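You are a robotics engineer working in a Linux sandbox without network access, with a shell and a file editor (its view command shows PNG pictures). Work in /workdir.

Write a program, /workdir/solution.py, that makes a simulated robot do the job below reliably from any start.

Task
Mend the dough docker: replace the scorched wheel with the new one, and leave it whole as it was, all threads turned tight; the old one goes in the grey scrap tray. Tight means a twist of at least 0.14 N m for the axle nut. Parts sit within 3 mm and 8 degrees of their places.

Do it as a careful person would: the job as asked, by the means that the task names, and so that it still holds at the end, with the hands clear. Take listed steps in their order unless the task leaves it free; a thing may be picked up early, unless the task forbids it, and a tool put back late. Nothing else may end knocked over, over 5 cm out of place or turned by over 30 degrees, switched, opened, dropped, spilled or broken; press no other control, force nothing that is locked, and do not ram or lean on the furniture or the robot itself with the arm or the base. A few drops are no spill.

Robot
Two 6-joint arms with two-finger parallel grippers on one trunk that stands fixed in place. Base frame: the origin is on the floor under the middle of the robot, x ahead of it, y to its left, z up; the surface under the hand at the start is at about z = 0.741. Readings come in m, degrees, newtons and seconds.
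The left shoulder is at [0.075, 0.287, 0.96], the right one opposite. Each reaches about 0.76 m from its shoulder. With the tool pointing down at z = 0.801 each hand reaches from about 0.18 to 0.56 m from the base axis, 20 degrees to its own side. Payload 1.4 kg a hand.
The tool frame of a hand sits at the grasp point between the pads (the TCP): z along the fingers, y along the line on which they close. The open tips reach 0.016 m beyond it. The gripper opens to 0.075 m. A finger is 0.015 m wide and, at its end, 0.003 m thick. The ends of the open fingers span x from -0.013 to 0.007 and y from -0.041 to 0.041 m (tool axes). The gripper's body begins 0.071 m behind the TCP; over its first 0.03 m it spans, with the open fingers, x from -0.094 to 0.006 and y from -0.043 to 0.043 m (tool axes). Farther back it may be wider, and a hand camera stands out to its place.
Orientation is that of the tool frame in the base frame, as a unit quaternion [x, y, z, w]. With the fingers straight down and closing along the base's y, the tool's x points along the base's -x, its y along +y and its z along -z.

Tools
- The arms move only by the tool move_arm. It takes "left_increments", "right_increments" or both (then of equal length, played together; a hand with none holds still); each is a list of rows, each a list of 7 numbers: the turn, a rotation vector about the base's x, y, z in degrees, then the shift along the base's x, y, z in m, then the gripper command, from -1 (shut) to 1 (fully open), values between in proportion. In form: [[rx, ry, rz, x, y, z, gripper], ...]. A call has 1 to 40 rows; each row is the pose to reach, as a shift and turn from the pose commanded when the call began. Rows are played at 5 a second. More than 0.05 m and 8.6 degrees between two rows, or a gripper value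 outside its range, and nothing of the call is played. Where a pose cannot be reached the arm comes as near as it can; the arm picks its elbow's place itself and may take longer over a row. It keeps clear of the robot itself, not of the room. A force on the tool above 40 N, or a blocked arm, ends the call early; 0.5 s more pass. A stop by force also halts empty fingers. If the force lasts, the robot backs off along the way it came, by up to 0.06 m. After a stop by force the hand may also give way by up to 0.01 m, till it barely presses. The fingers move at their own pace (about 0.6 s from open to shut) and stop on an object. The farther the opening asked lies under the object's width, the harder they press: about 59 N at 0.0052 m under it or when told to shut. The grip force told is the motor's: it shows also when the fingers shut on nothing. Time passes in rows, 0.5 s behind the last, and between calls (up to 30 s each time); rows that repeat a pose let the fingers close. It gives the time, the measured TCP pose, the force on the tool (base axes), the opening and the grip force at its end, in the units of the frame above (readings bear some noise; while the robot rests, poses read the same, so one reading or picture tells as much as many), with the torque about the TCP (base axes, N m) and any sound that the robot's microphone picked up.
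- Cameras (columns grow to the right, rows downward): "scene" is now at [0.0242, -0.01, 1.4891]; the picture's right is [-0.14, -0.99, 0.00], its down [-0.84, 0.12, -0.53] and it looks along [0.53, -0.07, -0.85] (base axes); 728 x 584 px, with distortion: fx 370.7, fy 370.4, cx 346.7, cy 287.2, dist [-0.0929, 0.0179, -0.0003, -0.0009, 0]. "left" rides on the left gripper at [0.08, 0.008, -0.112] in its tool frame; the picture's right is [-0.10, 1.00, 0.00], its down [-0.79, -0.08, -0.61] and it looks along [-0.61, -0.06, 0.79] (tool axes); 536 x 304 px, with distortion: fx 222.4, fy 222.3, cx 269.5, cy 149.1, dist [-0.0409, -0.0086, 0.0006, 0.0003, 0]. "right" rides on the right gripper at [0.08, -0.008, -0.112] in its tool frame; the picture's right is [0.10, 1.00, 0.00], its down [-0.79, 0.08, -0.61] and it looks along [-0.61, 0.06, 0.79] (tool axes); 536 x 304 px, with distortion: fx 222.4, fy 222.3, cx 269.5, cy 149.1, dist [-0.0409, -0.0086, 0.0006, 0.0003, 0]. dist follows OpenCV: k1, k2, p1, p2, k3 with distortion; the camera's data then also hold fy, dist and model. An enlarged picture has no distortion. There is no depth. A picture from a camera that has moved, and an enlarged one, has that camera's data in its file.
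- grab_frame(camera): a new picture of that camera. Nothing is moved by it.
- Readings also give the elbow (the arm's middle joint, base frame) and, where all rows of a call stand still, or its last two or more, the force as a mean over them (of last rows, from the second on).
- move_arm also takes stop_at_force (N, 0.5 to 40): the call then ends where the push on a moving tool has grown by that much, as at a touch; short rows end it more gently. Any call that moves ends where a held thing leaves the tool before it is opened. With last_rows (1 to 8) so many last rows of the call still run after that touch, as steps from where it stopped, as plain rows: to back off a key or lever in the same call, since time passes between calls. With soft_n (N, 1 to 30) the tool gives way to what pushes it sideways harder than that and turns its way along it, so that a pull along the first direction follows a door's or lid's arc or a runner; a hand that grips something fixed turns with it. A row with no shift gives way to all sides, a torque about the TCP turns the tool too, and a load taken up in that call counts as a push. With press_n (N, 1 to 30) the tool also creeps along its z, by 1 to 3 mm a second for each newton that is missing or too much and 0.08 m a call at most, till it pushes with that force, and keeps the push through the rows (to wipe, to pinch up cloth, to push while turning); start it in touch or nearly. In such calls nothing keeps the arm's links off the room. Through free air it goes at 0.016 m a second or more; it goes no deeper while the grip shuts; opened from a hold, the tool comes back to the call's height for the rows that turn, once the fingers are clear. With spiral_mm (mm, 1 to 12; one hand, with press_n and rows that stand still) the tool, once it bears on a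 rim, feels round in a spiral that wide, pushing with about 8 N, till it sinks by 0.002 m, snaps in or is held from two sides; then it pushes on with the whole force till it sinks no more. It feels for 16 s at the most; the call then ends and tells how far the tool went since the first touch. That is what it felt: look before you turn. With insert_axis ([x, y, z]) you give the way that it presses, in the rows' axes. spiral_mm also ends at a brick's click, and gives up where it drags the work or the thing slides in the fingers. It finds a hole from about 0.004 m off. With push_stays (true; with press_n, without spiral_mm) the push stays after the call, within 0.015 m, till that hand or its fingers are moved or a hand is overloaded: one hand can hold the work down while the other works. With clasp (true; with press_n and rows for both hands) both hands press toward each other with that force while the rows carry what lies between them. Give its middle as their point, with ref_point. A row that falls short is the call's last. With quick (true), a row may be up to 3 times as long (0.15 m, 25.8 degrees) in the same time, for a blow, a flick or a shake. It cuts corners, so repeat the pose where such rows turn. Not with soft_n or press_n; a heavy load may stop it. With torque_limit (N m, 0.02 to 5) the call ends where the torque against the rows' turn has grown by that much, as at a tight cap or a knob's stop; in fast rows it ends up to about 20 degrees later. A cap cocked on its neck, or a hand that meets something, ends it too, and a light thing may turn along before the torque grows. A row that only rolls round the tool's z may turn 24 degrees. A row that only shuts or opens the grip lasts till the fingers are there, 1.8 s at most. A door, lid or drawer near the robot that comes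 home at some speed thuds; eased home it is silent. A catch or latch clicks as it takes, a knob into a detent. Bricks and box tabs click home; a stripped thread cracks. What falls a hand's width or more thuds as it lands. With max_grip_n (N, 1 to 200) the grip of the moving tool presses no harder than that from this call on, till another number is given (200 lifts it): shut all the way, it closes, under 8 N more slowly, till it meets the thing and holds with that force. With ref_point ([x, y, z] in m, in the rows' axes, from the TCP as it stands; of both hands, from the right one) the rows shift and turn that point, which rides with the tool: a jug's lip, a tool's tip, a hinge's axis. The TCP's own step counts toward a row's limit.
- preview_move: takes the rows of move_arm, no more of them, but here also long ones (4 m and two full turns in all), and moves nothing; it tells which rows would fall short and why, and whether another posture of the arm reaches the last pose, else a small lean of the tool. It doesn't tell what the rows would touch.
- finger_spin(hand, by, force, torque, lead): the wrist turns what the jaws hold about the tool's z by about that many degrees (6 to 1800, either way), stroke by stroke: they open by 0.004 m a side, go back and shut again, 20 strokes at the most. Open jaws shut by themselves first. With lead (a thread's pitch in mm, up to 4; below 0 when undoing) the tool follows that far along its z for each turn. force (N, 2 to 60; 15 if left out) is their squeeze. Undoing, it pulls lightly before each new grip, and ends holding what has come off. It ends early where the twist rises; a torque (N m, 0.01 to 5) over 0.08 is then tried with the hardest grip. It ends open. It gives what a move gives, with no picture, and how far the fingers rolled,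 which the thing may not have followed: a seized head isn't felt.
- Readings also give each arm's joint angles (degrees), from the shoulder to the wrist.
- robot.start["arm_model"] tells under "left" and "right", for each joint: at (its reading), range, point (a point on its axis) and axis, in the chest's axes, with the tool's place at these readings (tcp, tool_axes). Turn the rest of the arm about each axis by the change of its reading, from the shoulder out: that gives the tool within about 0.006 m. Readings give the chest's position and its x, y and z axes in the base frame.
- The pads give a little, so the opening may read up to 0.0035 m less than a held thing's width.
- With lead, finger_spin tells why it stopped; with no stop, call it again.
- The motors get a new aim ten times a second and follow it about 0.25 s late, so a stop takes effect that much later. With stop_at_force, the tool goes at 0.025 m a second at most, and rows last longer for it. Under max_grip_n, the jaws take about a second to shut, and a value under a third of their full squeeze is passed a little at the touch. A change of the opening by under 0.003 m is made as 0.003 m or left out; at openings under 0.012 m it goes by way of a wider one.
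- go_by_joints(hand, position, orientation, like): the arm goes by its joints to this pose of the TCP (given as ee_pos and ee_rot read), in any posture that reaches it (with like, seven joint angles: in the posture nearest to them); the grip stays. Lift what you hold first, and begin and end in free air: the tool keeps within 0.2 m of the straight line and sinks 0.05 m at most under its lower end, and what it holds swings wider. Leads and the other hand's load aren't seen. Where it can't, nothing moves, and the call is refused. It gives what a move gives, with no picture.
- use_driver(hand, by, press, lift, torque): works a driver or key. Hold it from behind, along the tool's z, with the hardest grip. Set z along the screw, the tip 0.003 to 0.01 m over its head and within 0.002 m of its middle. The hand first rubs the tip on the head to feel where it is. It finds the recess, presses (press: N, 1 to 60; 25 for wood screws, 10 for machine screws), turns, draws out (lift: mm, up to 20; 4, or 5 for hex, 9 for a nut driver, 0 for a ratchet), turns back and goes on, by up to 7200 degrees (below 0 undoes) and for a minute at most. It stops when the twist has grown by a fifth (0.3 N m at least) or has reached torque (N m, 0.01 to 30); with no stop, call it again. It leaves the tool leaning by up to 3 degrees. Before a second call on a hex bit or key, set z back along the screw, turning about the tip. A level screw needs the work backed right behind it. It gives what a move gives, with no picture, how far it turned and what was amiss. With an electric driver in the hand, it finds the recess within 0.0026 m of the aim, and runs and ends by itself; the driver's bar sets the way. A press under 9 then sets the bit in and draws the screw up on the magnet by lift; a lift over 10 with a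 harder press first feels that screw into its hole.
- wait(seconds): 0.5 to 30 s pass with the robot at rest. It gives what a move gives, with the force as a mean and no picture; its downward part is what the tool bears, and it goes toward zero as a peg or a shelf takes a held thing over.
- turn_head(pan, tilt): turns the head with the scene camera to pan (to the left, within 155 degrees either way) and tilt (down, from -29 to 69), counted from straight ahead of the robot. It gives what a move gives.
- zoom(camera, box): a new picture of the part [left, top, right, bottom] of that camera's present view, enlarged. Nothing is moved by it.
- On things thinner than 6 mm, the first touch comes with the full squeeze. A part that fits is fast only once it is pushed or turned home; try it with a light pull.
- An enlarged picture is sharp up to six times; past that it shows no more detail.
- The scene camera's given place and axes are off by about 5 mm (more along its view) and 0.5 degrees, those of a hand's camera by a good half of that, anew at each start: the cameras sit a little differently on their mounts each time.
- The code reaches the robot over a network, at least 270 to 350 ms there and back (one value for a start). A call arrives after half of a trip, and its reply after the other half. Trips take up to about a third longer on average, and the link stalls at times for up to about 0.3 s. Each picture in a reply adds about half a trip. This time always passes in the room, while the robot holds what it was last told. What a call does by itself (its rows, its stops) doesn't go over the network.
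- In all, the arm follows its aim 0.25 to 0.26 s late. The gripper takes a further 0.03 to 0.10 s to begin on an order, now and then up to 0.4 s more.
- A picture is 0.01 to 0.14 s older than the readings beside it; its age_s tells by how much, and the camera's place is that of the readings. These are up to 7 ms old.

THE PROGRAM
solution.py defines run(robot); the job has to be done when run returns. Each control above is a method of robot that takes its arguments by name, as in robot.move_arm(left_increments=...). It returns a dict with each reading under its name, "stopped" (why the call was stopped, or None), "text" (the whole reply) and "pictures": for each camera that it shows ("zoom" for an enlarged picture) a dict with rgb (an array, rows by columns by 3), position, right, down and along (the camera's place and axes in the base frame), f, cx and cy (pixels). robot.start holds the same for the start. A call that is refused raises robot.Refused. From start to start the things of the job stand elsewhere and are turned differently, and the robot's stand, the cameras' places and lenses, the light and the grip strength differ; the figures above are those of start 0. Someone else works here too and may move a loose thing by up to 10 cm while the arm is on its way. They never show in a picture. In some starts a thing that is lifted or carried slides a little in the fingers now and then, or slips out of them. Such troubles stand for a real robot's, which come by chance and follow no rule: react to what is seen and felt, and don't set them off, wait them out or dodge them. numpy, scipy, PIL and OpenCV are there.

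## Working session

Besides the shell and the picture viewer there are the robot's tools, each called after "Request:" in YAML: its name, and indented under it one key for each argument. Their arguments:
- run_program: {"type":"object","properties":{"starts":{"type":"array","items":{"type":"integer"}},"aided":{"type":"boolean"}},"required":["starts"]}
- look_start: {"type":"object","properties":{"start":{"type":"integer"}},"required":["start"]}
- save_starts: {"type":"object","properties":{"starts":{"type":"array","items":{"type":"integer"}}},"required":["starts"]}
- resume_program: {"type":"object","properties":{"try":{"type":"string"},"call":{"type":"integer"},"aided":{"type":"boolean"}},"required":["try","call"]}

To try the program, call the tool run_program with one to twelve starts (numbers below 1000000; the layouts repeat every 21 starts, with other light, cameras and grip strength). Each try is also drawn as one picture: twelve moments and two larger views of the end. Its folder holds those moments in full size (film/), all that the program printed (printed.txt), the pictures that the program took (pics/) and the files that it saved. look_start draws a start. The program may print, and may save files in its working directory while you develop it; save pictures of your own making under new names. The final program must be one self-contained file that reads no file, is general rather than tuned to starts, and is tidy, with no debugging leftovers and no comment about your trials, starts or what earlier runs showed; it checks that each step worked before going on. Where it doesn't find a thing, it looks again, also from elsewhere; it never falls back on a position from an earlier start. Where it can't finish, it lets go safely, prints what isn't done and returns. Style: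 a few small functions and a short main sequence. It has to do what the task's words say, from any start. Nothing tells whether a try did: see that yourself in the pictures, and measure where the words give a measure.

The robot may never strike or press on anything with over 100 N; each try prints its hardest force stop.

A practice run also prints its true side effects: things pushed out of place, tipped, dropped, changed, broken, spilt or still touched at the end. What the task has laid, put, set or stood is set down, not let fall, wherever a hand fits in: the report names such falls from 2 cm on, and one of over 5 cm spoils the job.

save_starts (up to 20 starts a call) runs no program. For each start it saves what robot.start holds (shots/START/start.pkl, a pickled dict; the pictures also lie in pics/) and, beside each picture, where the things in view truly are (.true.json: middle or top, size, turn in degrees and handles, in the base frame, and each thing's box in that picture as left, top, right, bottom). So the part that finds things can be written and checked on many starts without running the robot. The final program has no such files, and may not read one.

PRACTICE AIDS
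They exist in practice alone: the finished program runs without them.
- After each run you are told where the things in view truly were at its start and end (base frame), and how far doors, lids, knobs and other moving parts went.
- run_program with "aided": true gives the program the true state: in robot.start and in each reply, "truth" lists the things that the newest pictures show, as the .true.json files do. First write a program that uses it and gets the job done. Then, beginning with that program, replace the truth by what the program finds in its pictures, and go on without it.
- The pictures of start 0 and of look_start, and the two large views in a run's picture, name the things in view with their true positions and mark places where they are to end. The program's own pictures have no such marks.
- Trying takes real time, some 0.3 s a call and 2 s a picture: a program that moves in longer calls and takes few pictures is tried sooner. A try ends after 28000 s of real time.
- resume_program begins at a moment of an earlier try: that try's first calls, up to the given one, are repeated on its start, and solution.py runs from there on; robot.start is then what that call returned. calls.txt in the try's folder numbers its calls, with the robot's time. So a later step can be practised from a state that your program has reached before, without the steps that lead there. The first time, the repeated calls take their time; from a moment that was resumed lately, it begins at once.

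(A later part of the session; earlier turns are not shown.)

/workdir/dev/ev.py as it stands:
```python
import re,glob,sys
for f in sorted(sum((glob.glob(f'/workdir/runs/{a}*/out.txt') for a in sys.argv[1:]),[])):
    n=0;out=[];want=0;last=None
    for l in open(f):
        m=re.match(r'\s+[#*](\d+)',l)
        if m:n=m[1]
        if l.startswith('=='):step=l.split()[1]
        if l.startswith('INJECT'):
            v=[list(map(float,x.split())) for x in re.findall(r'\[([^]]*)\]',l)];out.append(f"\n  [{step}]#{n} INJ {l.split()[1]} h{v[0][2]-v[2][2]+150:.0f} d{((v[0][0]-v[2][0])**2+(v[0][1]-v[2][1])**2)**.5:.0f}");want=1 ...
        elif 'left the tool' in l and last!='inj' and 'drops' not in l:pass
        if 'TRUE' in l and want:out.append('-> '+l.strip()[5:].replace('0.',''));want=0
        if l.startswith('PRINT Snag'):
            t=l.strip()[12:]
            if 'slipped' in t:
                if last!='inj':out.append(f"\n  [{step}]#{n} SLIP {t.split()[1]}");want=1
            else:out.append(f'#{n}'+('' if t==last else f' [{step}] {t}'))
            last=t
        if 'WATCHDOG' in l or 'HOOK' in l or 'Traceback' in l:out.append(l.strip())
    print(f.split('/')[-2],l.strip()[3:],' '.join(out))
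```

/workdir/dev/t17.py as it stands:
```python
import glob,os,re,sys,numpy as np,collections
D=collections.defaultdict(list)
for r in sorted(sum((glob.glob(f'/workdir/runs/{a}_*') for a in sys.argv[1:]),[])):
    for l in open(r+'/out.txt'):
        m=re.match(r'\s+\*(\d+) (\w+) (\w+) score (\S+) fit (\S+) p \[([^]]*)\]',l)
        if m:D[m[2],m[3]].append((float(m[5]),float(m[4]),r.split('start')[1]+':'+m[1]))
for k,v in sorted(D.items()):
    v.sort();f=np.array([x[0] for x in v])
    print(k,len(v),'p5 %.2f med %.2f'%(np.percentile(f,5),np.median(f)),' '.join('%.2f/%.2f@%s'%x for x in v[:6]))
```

Request:
run_program:
  starts: [45,48,59,57,61,50,63,64,65,66,67,68]
  aided: true

```text
start 45: the program ran to its end; ended at 1205 s after 675 calls; force stops 0; side effects: none; picture: runs/029_start45/film.png
truly, at the start (base frame, m): spiked wheel middle [0.503, 0.106, 0.759], turned -82.0 degrees; spiked wheel middle [0.503, 0.106, 0.783], turned -82.0 degrees; spiked wheel middle [0.503, 0.106, 0.806], turned -82.0 degrees; new wheel middle [0.36, 0.223, 0.739], turned 109.0 degrees; spiked wheel middle [0.503, 0.106, 0.854], turned -82.0 degrees; spiked wheel middle [0.503, 0.106, 0.878], turned -82.0 degrees; axle nut middle [0.503, 0.106, 0.898], turned 88.0 degrees; scorched wheel middle [0.503, 0.106, 0.83], turned -82.0 degrees; grey scrap tray top [0.432, -0.24, 0.737], turned -55.0 degrees; docker frame middle [0.515, 0.016, 0.823], turned -82.0 degrees; scrap tray middle [0.432, -0.24, 0.748], turned -55.0 degrees
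truly, at the end (base frame, m): spiked wheel middle [0.503, 0.105, 0.759], turned -86.0 degrees; spiked wheel middle [0.503, 0.105, 0.783], turned -86.0 degrees; spiked wheel middle [0.503, 0.105, 0.806], turned -86.0 degrees; new wheel middle [0.502, 0.105, 0.83], turned 110.0 degrees; spiked wheel middle [0.503, 0.105, 0.854], turned -89.0 degrees; spiked wheel middle [0.502, 0.106, 0.878], turned -78.0 degrees; axle nut middle [0.503, 0.106, 0.896], turned -98.0 degrees; scorched wheel middle [0.41, -0.214, 0.743], turned -117.0 degrees; grey scrap tray top [0.431, -0.242, 0.737], turned -54.0 degrees; scrap tray middle [0.431, -0.242, 0.748], turned -54.0 degrees
The docker is mended.

start 48: the program ran to its end; ended at 1345 s after 739 calls; force stops 0; side effects: none; picture: runs/029_start48/film.png
truly, at the start (base frame, m): spiked wheel middle [0.495, 0.125, 0.769], turned -92.0 degrees; spacer middle [0.495, 0.125, 0.781], turned -92.0 degrees; spiked wheel middle [0.495, 0.125, 0.793], turned -92.0 degrees; spacer middle [0.495, 0.125, 0.805], turned -92.0 degrees; spiked wheel middle [0.495, 0.125, 0.817], turned -92.0 degrees; spacer middle [0.495, 0.125, 0.828], turned -92.0 degrees; new wheel middle [0.394, 0.229, 0.749], turned -105.0 degrees; spacer middle [0.495, 0.125, 0.852], turned -92.0 degrees; spiked wheel middle [0.495, 0.125, 0.864], turned -92.0 degrees; spacer middle [0.495, 0.125, 0.876], turned -92.0 degrees; spiked wheel middle [0.495, 0.125, 0.888], turned -92.0 degrees; axle nut middle [0.495, 0.125, 0.907], turned -165.0 degrees; scorched wheel middle [0.495, 0.125, 0.84], turned -92.0 degrees; grey scrap tray top [0.504, -0.209, 0.747], turned -96.0 degrees; scrap tray middle [0.504, -0.209, 0.758], turned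 -96.0 degrees; docker frame middle [0.491, 0.035, 0.833], turned -92.0 degrees
truly, at the end (base frame, m): spiked wheel middle [0.496, 0.125, 0.769], turned -92.0 degrees; spiked wheel middle [0.496, 0.125, 0.793], turned -92.0 degrees; spiked wheel middle [0.496, 0.125, 0.817], turned -92.0 degrees; new wheel middle [0.496, 0.125, 0.84], turned -114.0 degrees; spiked wheel middle [0.495, 0.125, 0.864], turned -93.0 degrees; spiked wheel middle [0.496, 0.124, 0.888], turned -88.0 degrees; axle nut middle [0.495, 0.125, 0.906], turned -10.0 degrees; scorched wheel middle [0.518, -0.215, 0.753], turned -127.0 degrees; grey scrap tray top [0.504, -0.209, 0.747], turned -97.0 degrees; scrap tray middle [0.504, -0.209, 0.758], turned -97.0 degrees
The docker is mended.

start 59: the program ran to its end; ended at 1188 s after 668 calls; force stops 0; side effects: none; picture: runs/029_start59/film.png
truly, at the start (base frame, m): spiked wheel middle [0.539, 0.232, 0.769], turned -78.0 degrees; spacer middle [0.539, 0.232, 0.781], turned -78.0 degrees; spiked wheel middle [0.539, 0.232, 0.793], turned -78.0 degrees; spacer middle [0.539, 0.232, 0.805], turned -78.0 degrees; spiked wheel middle [0.539, 0.232, 0.817], turned -78.0 degrees; spacer middle [0.539, 0.232, 0.829], turned -78.0 degrees; new wheel middle [0.438, 0.44, 0.749], turned 44.0 degrees; spacer middle [0.539, 0.232, 0.853], turned -78.0 degrees; spiked wheel middle [0.539, 0.232, 0.865], turned -78.0 degrees; spacer middle [0.539, 0.232, 0.877], turned -78.0 degrees; spiked wheel middle [0.539, 0.232, 0.889], turned -78.0 degrees; axle nut middle [0.539, 0.232, 0.907], turned 107.0 degrees; scorched wheel middle [0.539, 0.232, 0.841], turned -78.0 degrees; grey scrap tray top [0.708, 0.074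, 0.747], turned -81.0 degrees; docker frame middle [0.558, 0.143, 0.833], turned -78.0 degrees
truly, at the end (base frame, m): spiked wheel middle [0.539, 0.231, 0.769], turned -79.0 degrees; spiked wheel middle [0.539, 0.231, 0.793], turned -79.0 degrees; spiked wheel middle [0.539, 0.231, 0.817], turned -79.0 degrees; new wheel middle [0.539, 0.231, 0.841], turned 15.0 degrees; spiked wheel middle [0.539, 0.231, 0.865], turned -86.0 degrees; spiked wheel middle [0.539, 0.231, 0.889], turned -99.0 degrees; axle nut middle [0.539, 0.231, 0.906], turned -84.0 degrees; scorched wheel middle [0.697, 0.085, 0.753], turned -110.0 degrees; grey scrap tray top [0.701, 0.073, 0.747], turned -81.0 degrees
The docker is mended.

start 57: the program ran to its end; ended at 1388 s after 782 calls; force stops 0; side effects: none; picture: runs/029_start57/film.png
truly, at the start (base frame, m): spiked wheel middle [0.434, 0.311, 0.772], turned -77.0 degrees; spacer middle [0.434, 0.311, 0.784], turned -77.0 degrees; spiked wheel middle [0.434, 0.311, 0.796], turned -77.0 degrees; spacer middle [0.434, 0.311, 0.808], turned -77.0 degrees; spiked wheel middle [0.434, 0.311, 0.82], turned -77.0 degrees; new wheel middle [0.453, 0.432, 0.752], turned 103.0 degrees; spiked wheel middle [0.434, 0.311, 0.868], turned -77.0 degrees; spiked wheel middle [0.434, 0.311, 0.892], turned -77.0 degrees; axle nut middle [0.434, 0.311, 0.909], turned -77.0 degrees; scorched wheel middle [0.434, 0.311, 0.844], turned -77.0 degrees; grey scrap tray top [0.478, -0.001, 0.75], turned -73.0 degrees; docker frame middle [0.455, 0.223, 0.836], turned -77.0 degrees; scrap tray middle [0.478, -0.001, 0.761], turned -73.0 degrees
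truly, at the end (base frame, m): spiked wheel middle [0.434, 0.311, 0.772], turned -77.0 degrees; spiked wheel middle [0.434, 0.311, 0.796], turned -77.0 degrees; spiked wheel middle [0.434, 0.311, 0.82], turned -77.0 degrees; new wheel middle [0.434, 0.311, 0.844], turned 86.0 degrees; spiked wheel middle [0.434, 0.311, 0.868], turned -76.0 degrees; spiked wheel middle [0.434, 0.311, 0.892], turned -78.0 degrees; axle nut middle [0.434, 0.311, 0.909], turned 75.0 degrees; scorched wheel middle [0.475, 0.002, 0.756], turned -96.0 degrees; grey scrap tray top [0.48, -0.001, 0.75], turned -73.0 degrees; docker frame middle [0.454, 0.222, 0.836], turned -77.0 degrees; docker leaflet middle [0.655, 0.438, 0.879], turned -67.0 degrees
The docker is mended.

start 61: the program ran to its end; ended at 1320 s after 697 calls; force stops 0; side effects: none; picture: runs/029_start61/film.png
truly, at the start (base frame, m): spiked wheel middle [0.442, 0.251, 0.768], turned -82.0 degrees; spacer middle [0.442, 0.251, 0.78], turned -82.0 degrees; spiked wheel middle [0.442, 0.251, 0.792], turned -82.0 degrees; spacer middle [0.442, 0.251, 0.804], turned -82.0 degrees; spiked wheel middle [0.442, 0.251, 0.816], turned -82.0 degrees; spacer middle [0.442, 0.251, 0.828], turned -82.0 degrees; new wheel middle [0.263, 0.268, 0.748], turned 133.0 degrees; spacer middle [0.442, 0.251, 0.851], turned -82.0 degrees; spiked wheel middle [0.442, 0.251, 0.863], turned -82.0 degrees; spiked wheel middle [0.442, 0.251, 0.887], turned -82.0 degrees; axle nut middle [0.442, 0.251, 0.905], turned 20.0 degrees; scorched wheel middle [0.442, 0.251, 0.839], turned -82.0 degrees; grey scrap tray top [0.561, -0.075, 0.746], turned -79.0 degrees; scrap tray middle [0.561, -0.075, 0.757], turned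 -79.0 degrees; docker frame middle [0.454, 0.161, 0.832], turned -82.0 degrees
truly, at the end (base frame, m): spiked wheel middle [0.442, 0.251, 0.768], turned -82.0 degrees; spiked wheel middle [0.442, 0.251, 0.792], turned -82.0 degrees; spiked wheel middle [0.442, 0.251, 0.816], turned -82.0 degrees; new wheel middle [0.441, 0.251, 0.839], turned -168.0 degrees; spiked wheel middle [0.441, 0.25, 0.863], turned -81.0 degrees; spiked wheel middle [0.441, 0.251, 0.887], turned -84.0 degrees; axle nut middle [0.442, 0.251, 0.905], turned 171.0 degrees; scorched wheel middle [0.568, -0.077, 0.752], turned -117.0 degrees; grey scrap tray top [0.563, -0.077, 0.746], turned -79.0 degrees; docker frame middle [0.454, 0.161, 0.832], turned -83.0 degrees
The docker is mended.

start 50: the program ran to its end; ended at 1243 s after 679 calls; force stops 0; side effects: none; picture: runs/029_start50/film.png
truly, at the start (base frame, m): spiked wheel middle [0.442, 0.272, 0.773], turned -82.0 degrees; spacer middle [0.442, 0.272, 0.785], turned -82.0 degrees; spiked wheel middle [0.442, 0.272, 0.797], turned -82.0 degrees; spacer middle [0.442, 0.272, 0.809], turned -82.0 degrees; spiked wheel middle [0.442, 0.272, 0.821], turned -82.0 degrees; spacer middle [0.442, 0.272, 0.833], turned -82.0 degrees; new wheel middle [0.342, 0.093, 0.753], turned -69.0 degrees; spacer middle [0.442, 0.272, 0.856], turned -82.0 degrees; spiked wheel middle [0.442, 0.272, 0.868], turned -82.0 degrees; spacer middle [0.442, 0.272, 0.88], turned -82.0 degrees; spiked wheel middle [0.442, 0.272, 0.892], turned -82.0 degrees; axle nut middle [0.442, 0.272, 0.91], turned -82.0 degrees; scorched wheel middle [0.442, 0.272, 0.845], turned -82.0 degrees; grey scrap tray top [0.561, -0.059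, 0.751], turned -92.0 degrees; docker frame middle [0.455, 0.182, 0.837], turned -82.0 degrees; scrap tray middle [0.561, -0.059, 0.762], turned -92.0 degrees
truly, at the end (base frame, m): spiked wheel middle [0.441, 0.272, 0.773], turned -83.0 degrees; spiked wheel middle [0.441, 0.272, 0.797], turned -83.0 degrees; spiked wheel middle [0.441, 0.272, 0.821], turned -83.0 degrees; new wheel middle [0.442, 0.271, 0.845], turned -21.0 degrees; spacer middle [0.442, 0.272, 0.856], turned -78.0 degrees; spiked wheel middle [0.442, 0.271, 0.868], turned -83.0 degrees; spacer middle [0.442, 0.272, 0.88], turned -80.0 degrees; spiked wheel middle [0.442, 0.271, 0.892], turned -86.0 degrees; axle nut middle [0.442, 0.272, 0.91], turned 67.0 degrees; scorched wheel middle [0.565, -0.053, 0.757], turned -113.0 degrees; grey scrap tray top [0.561, -0.059, 0.751], turned -91.0 degrees; docker frame middle [0.455, 0.182, 0.837], turned -82.0 degrees
The docker is mended.

start 63: the program ran to its end; ended at 1319 s after 713 calls; force stops 0; side effects: none; picture: runs/029_start63/film.png
truly, at the start (base frame, m): spiked wheel middle [0.496, 0.028, 0.767], turned -92.0 degrees; spiked wheel middle [0.496, 0.028, 0.791], turned -92.0 degrees; spiked wheel middle [0.496, 0.028, 0.814], turned -92.0 degrees; new wheel middle [0.469, 0.225, 0.747], turned 34.0 degrees; spiked wheel middle [0.496, 0.028, 0.862], turned -92.0 degrees; spiked wheel middle [0.496, 0.028, 0.886], turned -92.0 degrees; axle nut middle [0.496, 0.028, 0.905], turned -106.0 degrees; scorched wheel middle [0.496, 0.028, 0.838], turned -92.0 degrees; grey scrap tray top [0.378, -0.296, 0.745], turned -96.0 degrees; docker frame middle [0.493, -0.063, 0.831], turned -92.0 degrees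; scrap tray middle [0.378, -0.296, 0.756], turned -96.0 degrees; docker leaflet middle [0.699, 0.052, 0.874], turned -95.0 degrees
truly, at the end (base frame, m): spiked wheel middle [0.496, 0.028, 0.767], turned -90.0 degrees; spiked wheel middle [0.496, 0.028, 0.791], turned -90.0 degrees; spiked wheel middle [0.496, 0.028, 0.814], turned -90.0 degrees; new wheel middle [0.496, 0.029, 0.838], turned 12.0 degrees; spiked wheel middle [0.496, 0.029, 0.862], turned -93.0 degrees; spiked wheel middle [0.496, 0.028, 0.886], turned -93.0 degrees; axle nut middle [0.496, 0.028, 0.904], turned 68.0 degrees; scorched wheel middle [0.377, -0.297, 0.751], turned -152.0 degrees; grey scrap tray top [0.379, -0.296, 0.745], turned -96.0 degrees; scrap tray middle [0.379, -0.296, 0.756], turned -96.0 degrees
The docker is mended.

start 64: the program ran to its end; ended at 1297 s after 731 calls; force stops 0; side effects: none; picture: runs/029_start64/film.png
truly, at the start (base frame, m): spiked wheel middle [0.504, 0.026, 0.769], turned -103.0 degrees; spiked wheel middle [0.504, 0.026, 0.792], turned -103.0 degrees; spiked wheel middle [0.504, 0.026, 0.816], turned -103.0 degrees; new wheel middle [0.402, 0.107, 0.749], turned -163.0 degrees; spiked wheel middle [0.504, 0.026, 0.864], turned -103.0 degrees; spiked wheel middle [0.504, 0.026, 0.888], turned -103.0 degrees; axle nut middle [0.504, 0.026, 0.906], turned -103.0 degrees; scorched wheel middle [0.504, 0.026, 0.84], turned -103.0 degrees; grey scrap tray top [0.538, -0.324, 0.747], turned -119.0 degrees; docker frame middle [0.484, -0.063, 0.833], turned -103.0 degrees
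truly, at the end (base frame, m): spiked wheel middle [0.504, 0.025, 0.769], turned -100.0 degrees; spiked wheel middle [0.504, 0.025, 0.792], turned -100.0 degrees; spiked wheel middle [0.504, 0.025, 0.816], turned -100.0 degrees; new wheel middle [0.504, 0.025, 0.84], turned -167.0 degrees; spiked wheel middle [0.504, 0.025, 0.864], turned -108.0 degrees; spiked wheel middle [0.504, 0.025, 0.888], turned -126.0 degrees; axle nut middle [0.504, 0.025, 0.906], turned 55.0 degrees; scorched wheel middle [0.52, -0.335, 0.753], turned -157.0 degrees; grey scrap tray top [0.538, -0.322, 0.747], turned -120.0 degrees; scrap tray middle [0.538, -0.322, 0.758], turned -120.0 degrees
The docker is mended.

start 65: the program ran to its end; ended at 1265 s after 723 calls; force stops 0; side effects: none; picture: runs/029_start65/film.png
truly, at the start (base frame, m): spiked wheel middle [0.505, 0.076, 0.771], turned -100.0 degrees; spacer middle [0.505, 0.076, 0.783], turned -100.0 degrees; spiked wheel middle [0.505, 0.076, 0.795], turned -100.0 degrees; spacer middle [0.505, 0.076, 0.807], turned -100.0 degrees; spiked wheel middle [0.505, 0.076, 0.818], turned -100.0 degrees; spacer middle [0.505, 0.076, 0.83], turned -100.0 degrees; new wheel middle [0.452, 0.359, 0.751], turned -28.0 degrees; spacer middle [0.505, 0.076, 0.854], turned -100.0 degrees; spiked wheel middle [0.505, 0.076, 0.866], turned -100.0 degrees; spacer middle [0.505, 0.076, 0.878], turned -100.0 degrees; spiked wheel middle [0.505, 0.076, 0.89], turned -100.0 degrees; axle nut middle [0.505, 0.076, 0.91], turned -144.0 degrees; scorched wheel middle [0.505, 0.076, 0.842], turned -100.0 degrees; grey scrap tray top [0.477, -0.29, 0.749], turned -82.0 degrees; scrap tray middle [0.477, -0.29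, 0.76], turned -82.0 degrees; docker frame middle [0.489, -0.013, 0.835], turned -100.0 degrees
truly, at the end (base frame, m): spiked wheel middle [0.505, 0.076, 0.771], turned -101.0 degrees; spiked wheel middle [0.505, 0.076, 0.795], turned -101.0 degrees; spiked wheel middle [0.505, 0.076, 0.818], turned -101.0 degrees; new wheel middle [0.505, 0.077, 0.842], turned -65.0 degrees; spiked wheel middle [0.505, 0.076, 0.866], turned -103.0 degrees; spiked wheel middle [0.505, 0.077, 0.89], turned -102.0 degrees; axle nut middle [0.505, 0.076, 0.908], turned 24.0 degrees; scorched wheel middle [0.463, -0.29, 0.755], turned -160.0 degrees; grey scrap tray top [0.477, -0.29, 0.749], turned -82.0 degrees; scrap tray middle [0.477, -0.29, 0.76], turned -82.0 degrees
The docker is mended.

start 66: the program ran to its end; ended at 1241 s after 686 calls; force stops 0; side effects: none; picture: runs/029_start66/film.png
truly, at the start (base frame, m): spiked wheel middle [0.503, 0.106, 0.759], turned -82.0 degrees; spiked wheel middle [0.503, 0.106, 0.783], turned -82.0 degrees; spiked wheel middle [0.503, 0.106, 0.806], turned -82.0 degrees; new wheel middle [0.36, 0.224, 0.739], turned 109.0 degrees; spiked wheel middle [0.503, 0.106, 0.854], turned -82.0 degrees; spiked wheel middle [0.503, 0.106, 0.878], turned -82.0 degrees; axle nut middle [0.503, 0.106, 0.898], turned 88.0 degrees; scorched wheel middle [0.503, 0.106, 0.83], turned -82.0 degrees; grey scrap tray top [0.432, -0.24, 0.737], turned -55.0 degrees; docker frame middle [0.515, 0.016, 0.823], turned -82.0 degrees; scrap tray middle [0.432, -0.24, 0.748], turned -55.0 degrees
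truly, at the end (base frame, m): spiked wheel middle [0.503, 0.106, 0.759], turned -83.0 degrees; spiked wheel middle [0.503, 0.106, 0.783], turned -83.0 degrees; spiked wheel middle [0.503, 0.106, 0.806], turned -83.0 degrees; new wheel middle [0.503, 0.106, 0.83], turned 108.0 degrees; spiked wheel middle [0.503, 0.106, 0.854], turned -84.0 degrees; spiked wheel middle [0.503, 0.106, 0.878], turned -78.0 degrees; axle nut middle [0.503, 0.105, 0.896], turned -100.0 degrees; scorched wheel middle [0.431, -0.243, 0.743], turned -150.0 degrees; grey scrap tray top [0.432, -0.24, 0.737], turned -55.0 degrees; scrap tray middle [0.432, -0.24, 0.748], turned -55.0 degrees
The docker is mended.

start 67: the program ran to its end; ended at 1173 s after 645 calls; force stops 0; side effects: none; picture: runs/029_start67/film.png
truly, at the start (base frame, m): spiked wheel middle [0.476, 0.077, 0.762], turned -90.0 degrees; spacer middle [0.476, 0.077, 0.774], turned -90.0 degrees; spiked wheel middle [0.476, 0.077, 0.786], turned -90.0 degrees; spacer middle [0.476, 0.077, 0.797], turned -90.0 degrees; spiked wheel middle [0.476, 0.077, 0.809], turned -90.0 degrees; spacer middle [0.476, 0.077, 0.821], turned -90.0 degrees; new wheel middle [0.445, 0.319, 0.742], turned 83.0 degrees; spacer middle [0.476, 0.077, 0.845], turned -90.0 degrees; spiked wheel middle [0.476, 0.077, 0.857], turned -90.0 degrees; spacer middle [0.476, 0.077, 0.869], turned -90.0 degrees; spiked wheel middle [0.476, 0.077, 0.881], turned -90.0 degrees; axle nut middle [0.476, 0.077, 0.9], turned 145.0 degrees; scorched wheel middle [0.476, 0.077, 0.833], turned -90.0 degrees; grey scrap tray top [0.407, -0.231, 0.74], turned -62.0 degrees; scrap tray middle [0.407, -0.231, 0.751], turned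 -62.0 degrees; docker frame middle [0.476, -0.014, 0.826], turned -90.0 degrees
truly, at the end (base frame, m): spiked wheel middle [0.476, 0.077, 0.762], turned -92.0 degrees; spiked wheel middle [0.476, 0.077, 0.786], turned -92.0 degrees; spiked wheel middle [0.476, 0.077, 0.809], turned -92.0 degrees; new wheel middle [0.476, 0.076, 0.833], turned 44.0 degrees; spiked wheel middle [0.476, 0.077, 0.857], turned -89.0 degrees; spiked wheel middle [0.476, 0.077, 0.881], turned -82.0 degrees; axle nut middle [0.476, 0.076, 0.899], turned -62.0 degrees; scorched wheel middle [0.396, -0.21, 0.746], turned -125.0 degrees; grey scrap tray top [0.409, -0.233, 0.74], turned -62.0 degrees; scrap tray middle [0.409, -0.233, 0.751], turned -62.0 degrees
The docker is mended.

start 68: the program ran to its end; ended at 1278 s after 716 calls; force stops 0; side effects: none; picture: runs/029_start68/film.png
truly, at the start (base frame, m): spiked wheel middle [0.535, 0.144, 0.765], turned -97.0 degrees; spacer middle [0.535, 0.144, 0.777], turned -97.0 degrees; spiked wheel middle [0.535, 0.144, 0.789], turned -97.0 degrees; spacer middle [0.535, 0.144, 0.801], turned -97.0 degrees; spiked wheel middle [0.535, 0.144, 0.813], turned -97.0 degrees; spacer middle [0.535, 0.144, 0.825], turned -97.0 degrees; new wheel middle [0.621, 0.134, 0.745], turned -121.0 degrees; spacer middle [0.535, 0.144, 0.849], turned -97.0 degrees; spiked wheel middle [0.535, 0.144, 0.86], turned -97.0 degrees; spacer middle [0.535, 0.144, 0.872], turned -97.0 degrees; spiked wheel middle [0.535, 0.144, 0.884], turned -97.0 degrees; axle nut middle [0.535, 0.144, 0.902], turned -97.0 degrees; scorched wheel middle [0.535, 0.144, 0.837], turned -97.0 degrees; grey scrap tray top [0.453, -0.179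, 0.743], turned -122.0 degrees; scrap tray middle [0.453, -0.179, 0.754], turned -122.0 degrees; docker frame middle [0.524, 0.054, 0.829], turned -97.0 degrees
truly, at the end (base frame, m): spiked wheel middle [0.535, 0.143, 0.765], turned -97.0 degrees; spiked wheel middle [0.535, 0.143, 0.789], turned -97.0 degrees; spiked wheel middle [0.535, 0.143, 0.813], turned -97.0 degrees; new wheel middle [0.535, 0.144, 0.837], turned -91.0 degrees; spiked wheel middle [0.535, 0.144, 0.86], turned -92.0 degrees; spiked wheel middle [0.535, 0.143, 0.884], turned -71.0 degrees; axle nut middle [0.535, 0.143, 0.902], turned 54.0 degrees; scorched wheel middle [0.46, -0.165, 0.749], turned -150.0 degrees; grey scrap tray top [0.452, -0.179, 0.743], turned -122.0 degrees; scrap tray middle [0.452, -0.179, 0.754], turned -122.0 degrees
The docker is mended.
```

```bash
cd /workdir/dev; cp -r src src_029; python3 ev.py 029; python3 t17.py 029; grep -h SIDE ../runs/029*/out.txt | head -40
```

```text
029_start45 end call 675 t1182 real 4286s cpu 132s #266 [7] the tray was not where it had been.
029_start48 end call 739 t1319 real 4425s cpu 129s 
029_start50 end call 679 t1215 real 4272s cpu 122s 
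029_start57 end call 782 t1362 real 5293s cpu 133s #568 [13] the nut caught on the axle. #623 
  [13]#641 SLIP nut -> axle nut 435 311 917 y72 t0
029_start59 end call 668 t1164 real 4148s cpu 111s 
029_start61 end call 697 t1295 real 4218s cpu 134s #285 [7] the left arm was stopped on its way. #323 [7] the scorched wheel is not in the tray.
029_start63 end call 713 t1296 real 4193s cpu 119s #199 [3] the left arm was stopped on its way.
029_start64 end call 731 t1272 real 4466s cpu 118s 
029_start65 end call 723 t1241 real 4142s cpu 143s 
029_start66 end call 686 t1218 real 4199s cpu 123s 
029_start67 end call 645 t1146 real 4303s cpu 114s 
029_start68 end call 716 t1253 real 4572s cpu 123s 
('calibrate', 'finger') 24 p5 0.89 med 0.94 0.85/0.84@63:2 0.89/0.85@65:4 0.90/0.86@45:4 0.90/0.87@66:4 0.90/0.91@67:2 0.91/0.87@64:4
('find_docker', 'wheel') 12 p5 0.57 med 0.61 0.57/0.38@63:11 0.57/0.43@66:11 0.58/0.42@45:11 0.58/0.42@67:12 0.60/0.44@64:11 0.61/0.42@61:12
('find_part', 'spacer') 3 p5 0.95 med 0.95 0.95/0.95@48:496 0.95/0.95@68:397 0.97/0.96@63:488
('find_part', 'wheel') 25 p5 0.65 med 0.70 0.64/0.56@64:731 0.65/0.53@59:668 0.66/0.52@65:325 0.66/0.53@65:723 0.66/0.54@45:675 0.67/0.55@63:713
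('find_tray', 'tray') 26 p5 0.78 med 0.88 0.65/0.83@59:13 0.78/0.95@67:644 0.79/0.90@50:14 0.79/0.90@50:678 0.82/0.95@45:12 0.83/0.93@57:781
('lift_over', 'nut') 408 p5 0.73 med 0.79 0.29/0.35@59:43 0.31/0.35@50:597 0.31/0.36@68:21 0.34/0.36@50:597 0.36/0.35@65:21 0.36/0.38@65:21
('lift_over', 'spacer') 99 p5 0.82 med 0.88 0.37/0.37@63:255 0.80/0.67@64:266 0.80/0.78@64:266 0.82/0.79@65:232 0.82/0.80@61:242 0.82/0.81@65:232
('lift_over', 'wheel') 143 p5 0.62 med 0.66 0.58/0.37@68:183 0.59/0.46@66:444 0.60/0.44@66:444 0.60/0.52@68:183 0.61/0.51@48:486 0.61/0.52@48:486
('see_axle', 'nut') 24 p5 0.47 med 0.54 0.46/0.44@68:686 0.46/0.44@68:686 0.50/0.47@66:16 0.51/0.45@66:16 0.51/0.48@65:17 0.52/0.40@61:17
('see_axle', 'spacer') 330 p5 0.24 med 0.56 0.20/0.26@63:281 0.21/0.26@50:366 0.22/0.21@65:261 0.22/0.22@65:261 0.22/0.24@50:366 0.22/0.25@66:252
('see_axle', 'wheel') 516 p5 0.48 med 0.58 0.42/0.40@66:401 0.43/0.33@67:458 0.44/0.34@48:540 0.44/0.37@66:484 0.44/0.38@48:540 0.44/0.38@67:458
('see_held', 'nut') 44 p5 0.23 med 0.31 0.22/0.28@57:570 0.23/0.31@57:539 0.23/0.32@57:570 0.24/0.32@57:539 0.25/0.30@57:608 0.25/0.31@57:608
('see_held', 'spacer') 51 p5 0.80 med 0.83 0.74/0.70@61:489 0.78/0.77@64:508 0.79/0.77@64:425 0.80/0.74@50:464 0.80/0.75@63:403 0.80/0.75@64:421
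('see_held', 'wheel') 69 p5 0.68 med 0.72 0.67/0.57@57:418 0.67/0.59@61:453 0.68/0.56@57:490 0.68/0.59@50:499 0.68/0.60@50:427 0.68/0.60@61:371
('see_loose', 'nut') 24 p5 0.77 med 0.81 0.77/0.76@61:547 0.77/0.79@63:163 0.79/0.77@59:164 0.79/0.77@64:181 0.79/0.78@50:181 0.79/0.79@57:178
('see_loose', 'spacer') 61 p5 0.34 med 0.96 0.25/0.18@48:491 0.26/0.35@68:392 0.29/0.37@63:483 0.34/0.36@63:483 0.34/0.42@68:392 0.71/0.56@48:352
('see_loose', 'wheel') 101 p5 0.54 med 0.64 0.42/0.37@65:319 0.42/0.41@65:319 0.53/0.50@64:328 0.53/0.50@64:328 0.54/0.45@64:323 0.54/0.45@66:309
('see_tray', 'tray') 29 p5 0.63 med 0.74 0.55/0.76@61:281 0.63/0.65@45:261 0.63/0.72@45:258 0.64/0.76@61:293 0.65/0.72@45:280 0.65/0.92@45:275
      SIDE scrap tray 0.431 -0.243 0.748 y-54 t0
      SIDE scrap tray 0.480 -0.001 0.761 y-73 t0
      SIDE scrap tray 0.706 0.072 0.758 y-81 t0
      SIDE scrap tray 0.701 0.073 0.758 y-81 t0
      SIDE scrap tray 0.563 -0.076 0.757 y-79 t0
      SIDE scrap tray 0.564 -0.078 0.757 y-79 t0
      SIDE scrap tray 0.538 -0.322 0.758 y-120 t0
      SIDE docker frame 0.483 -0.061 0.834 y-103 t1
      SIDE docker frame 0.484 -0.063 0.833 y-103 t0
      SIDE scrap tray 0.409 -0.233 0.751 y-62 t0
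```

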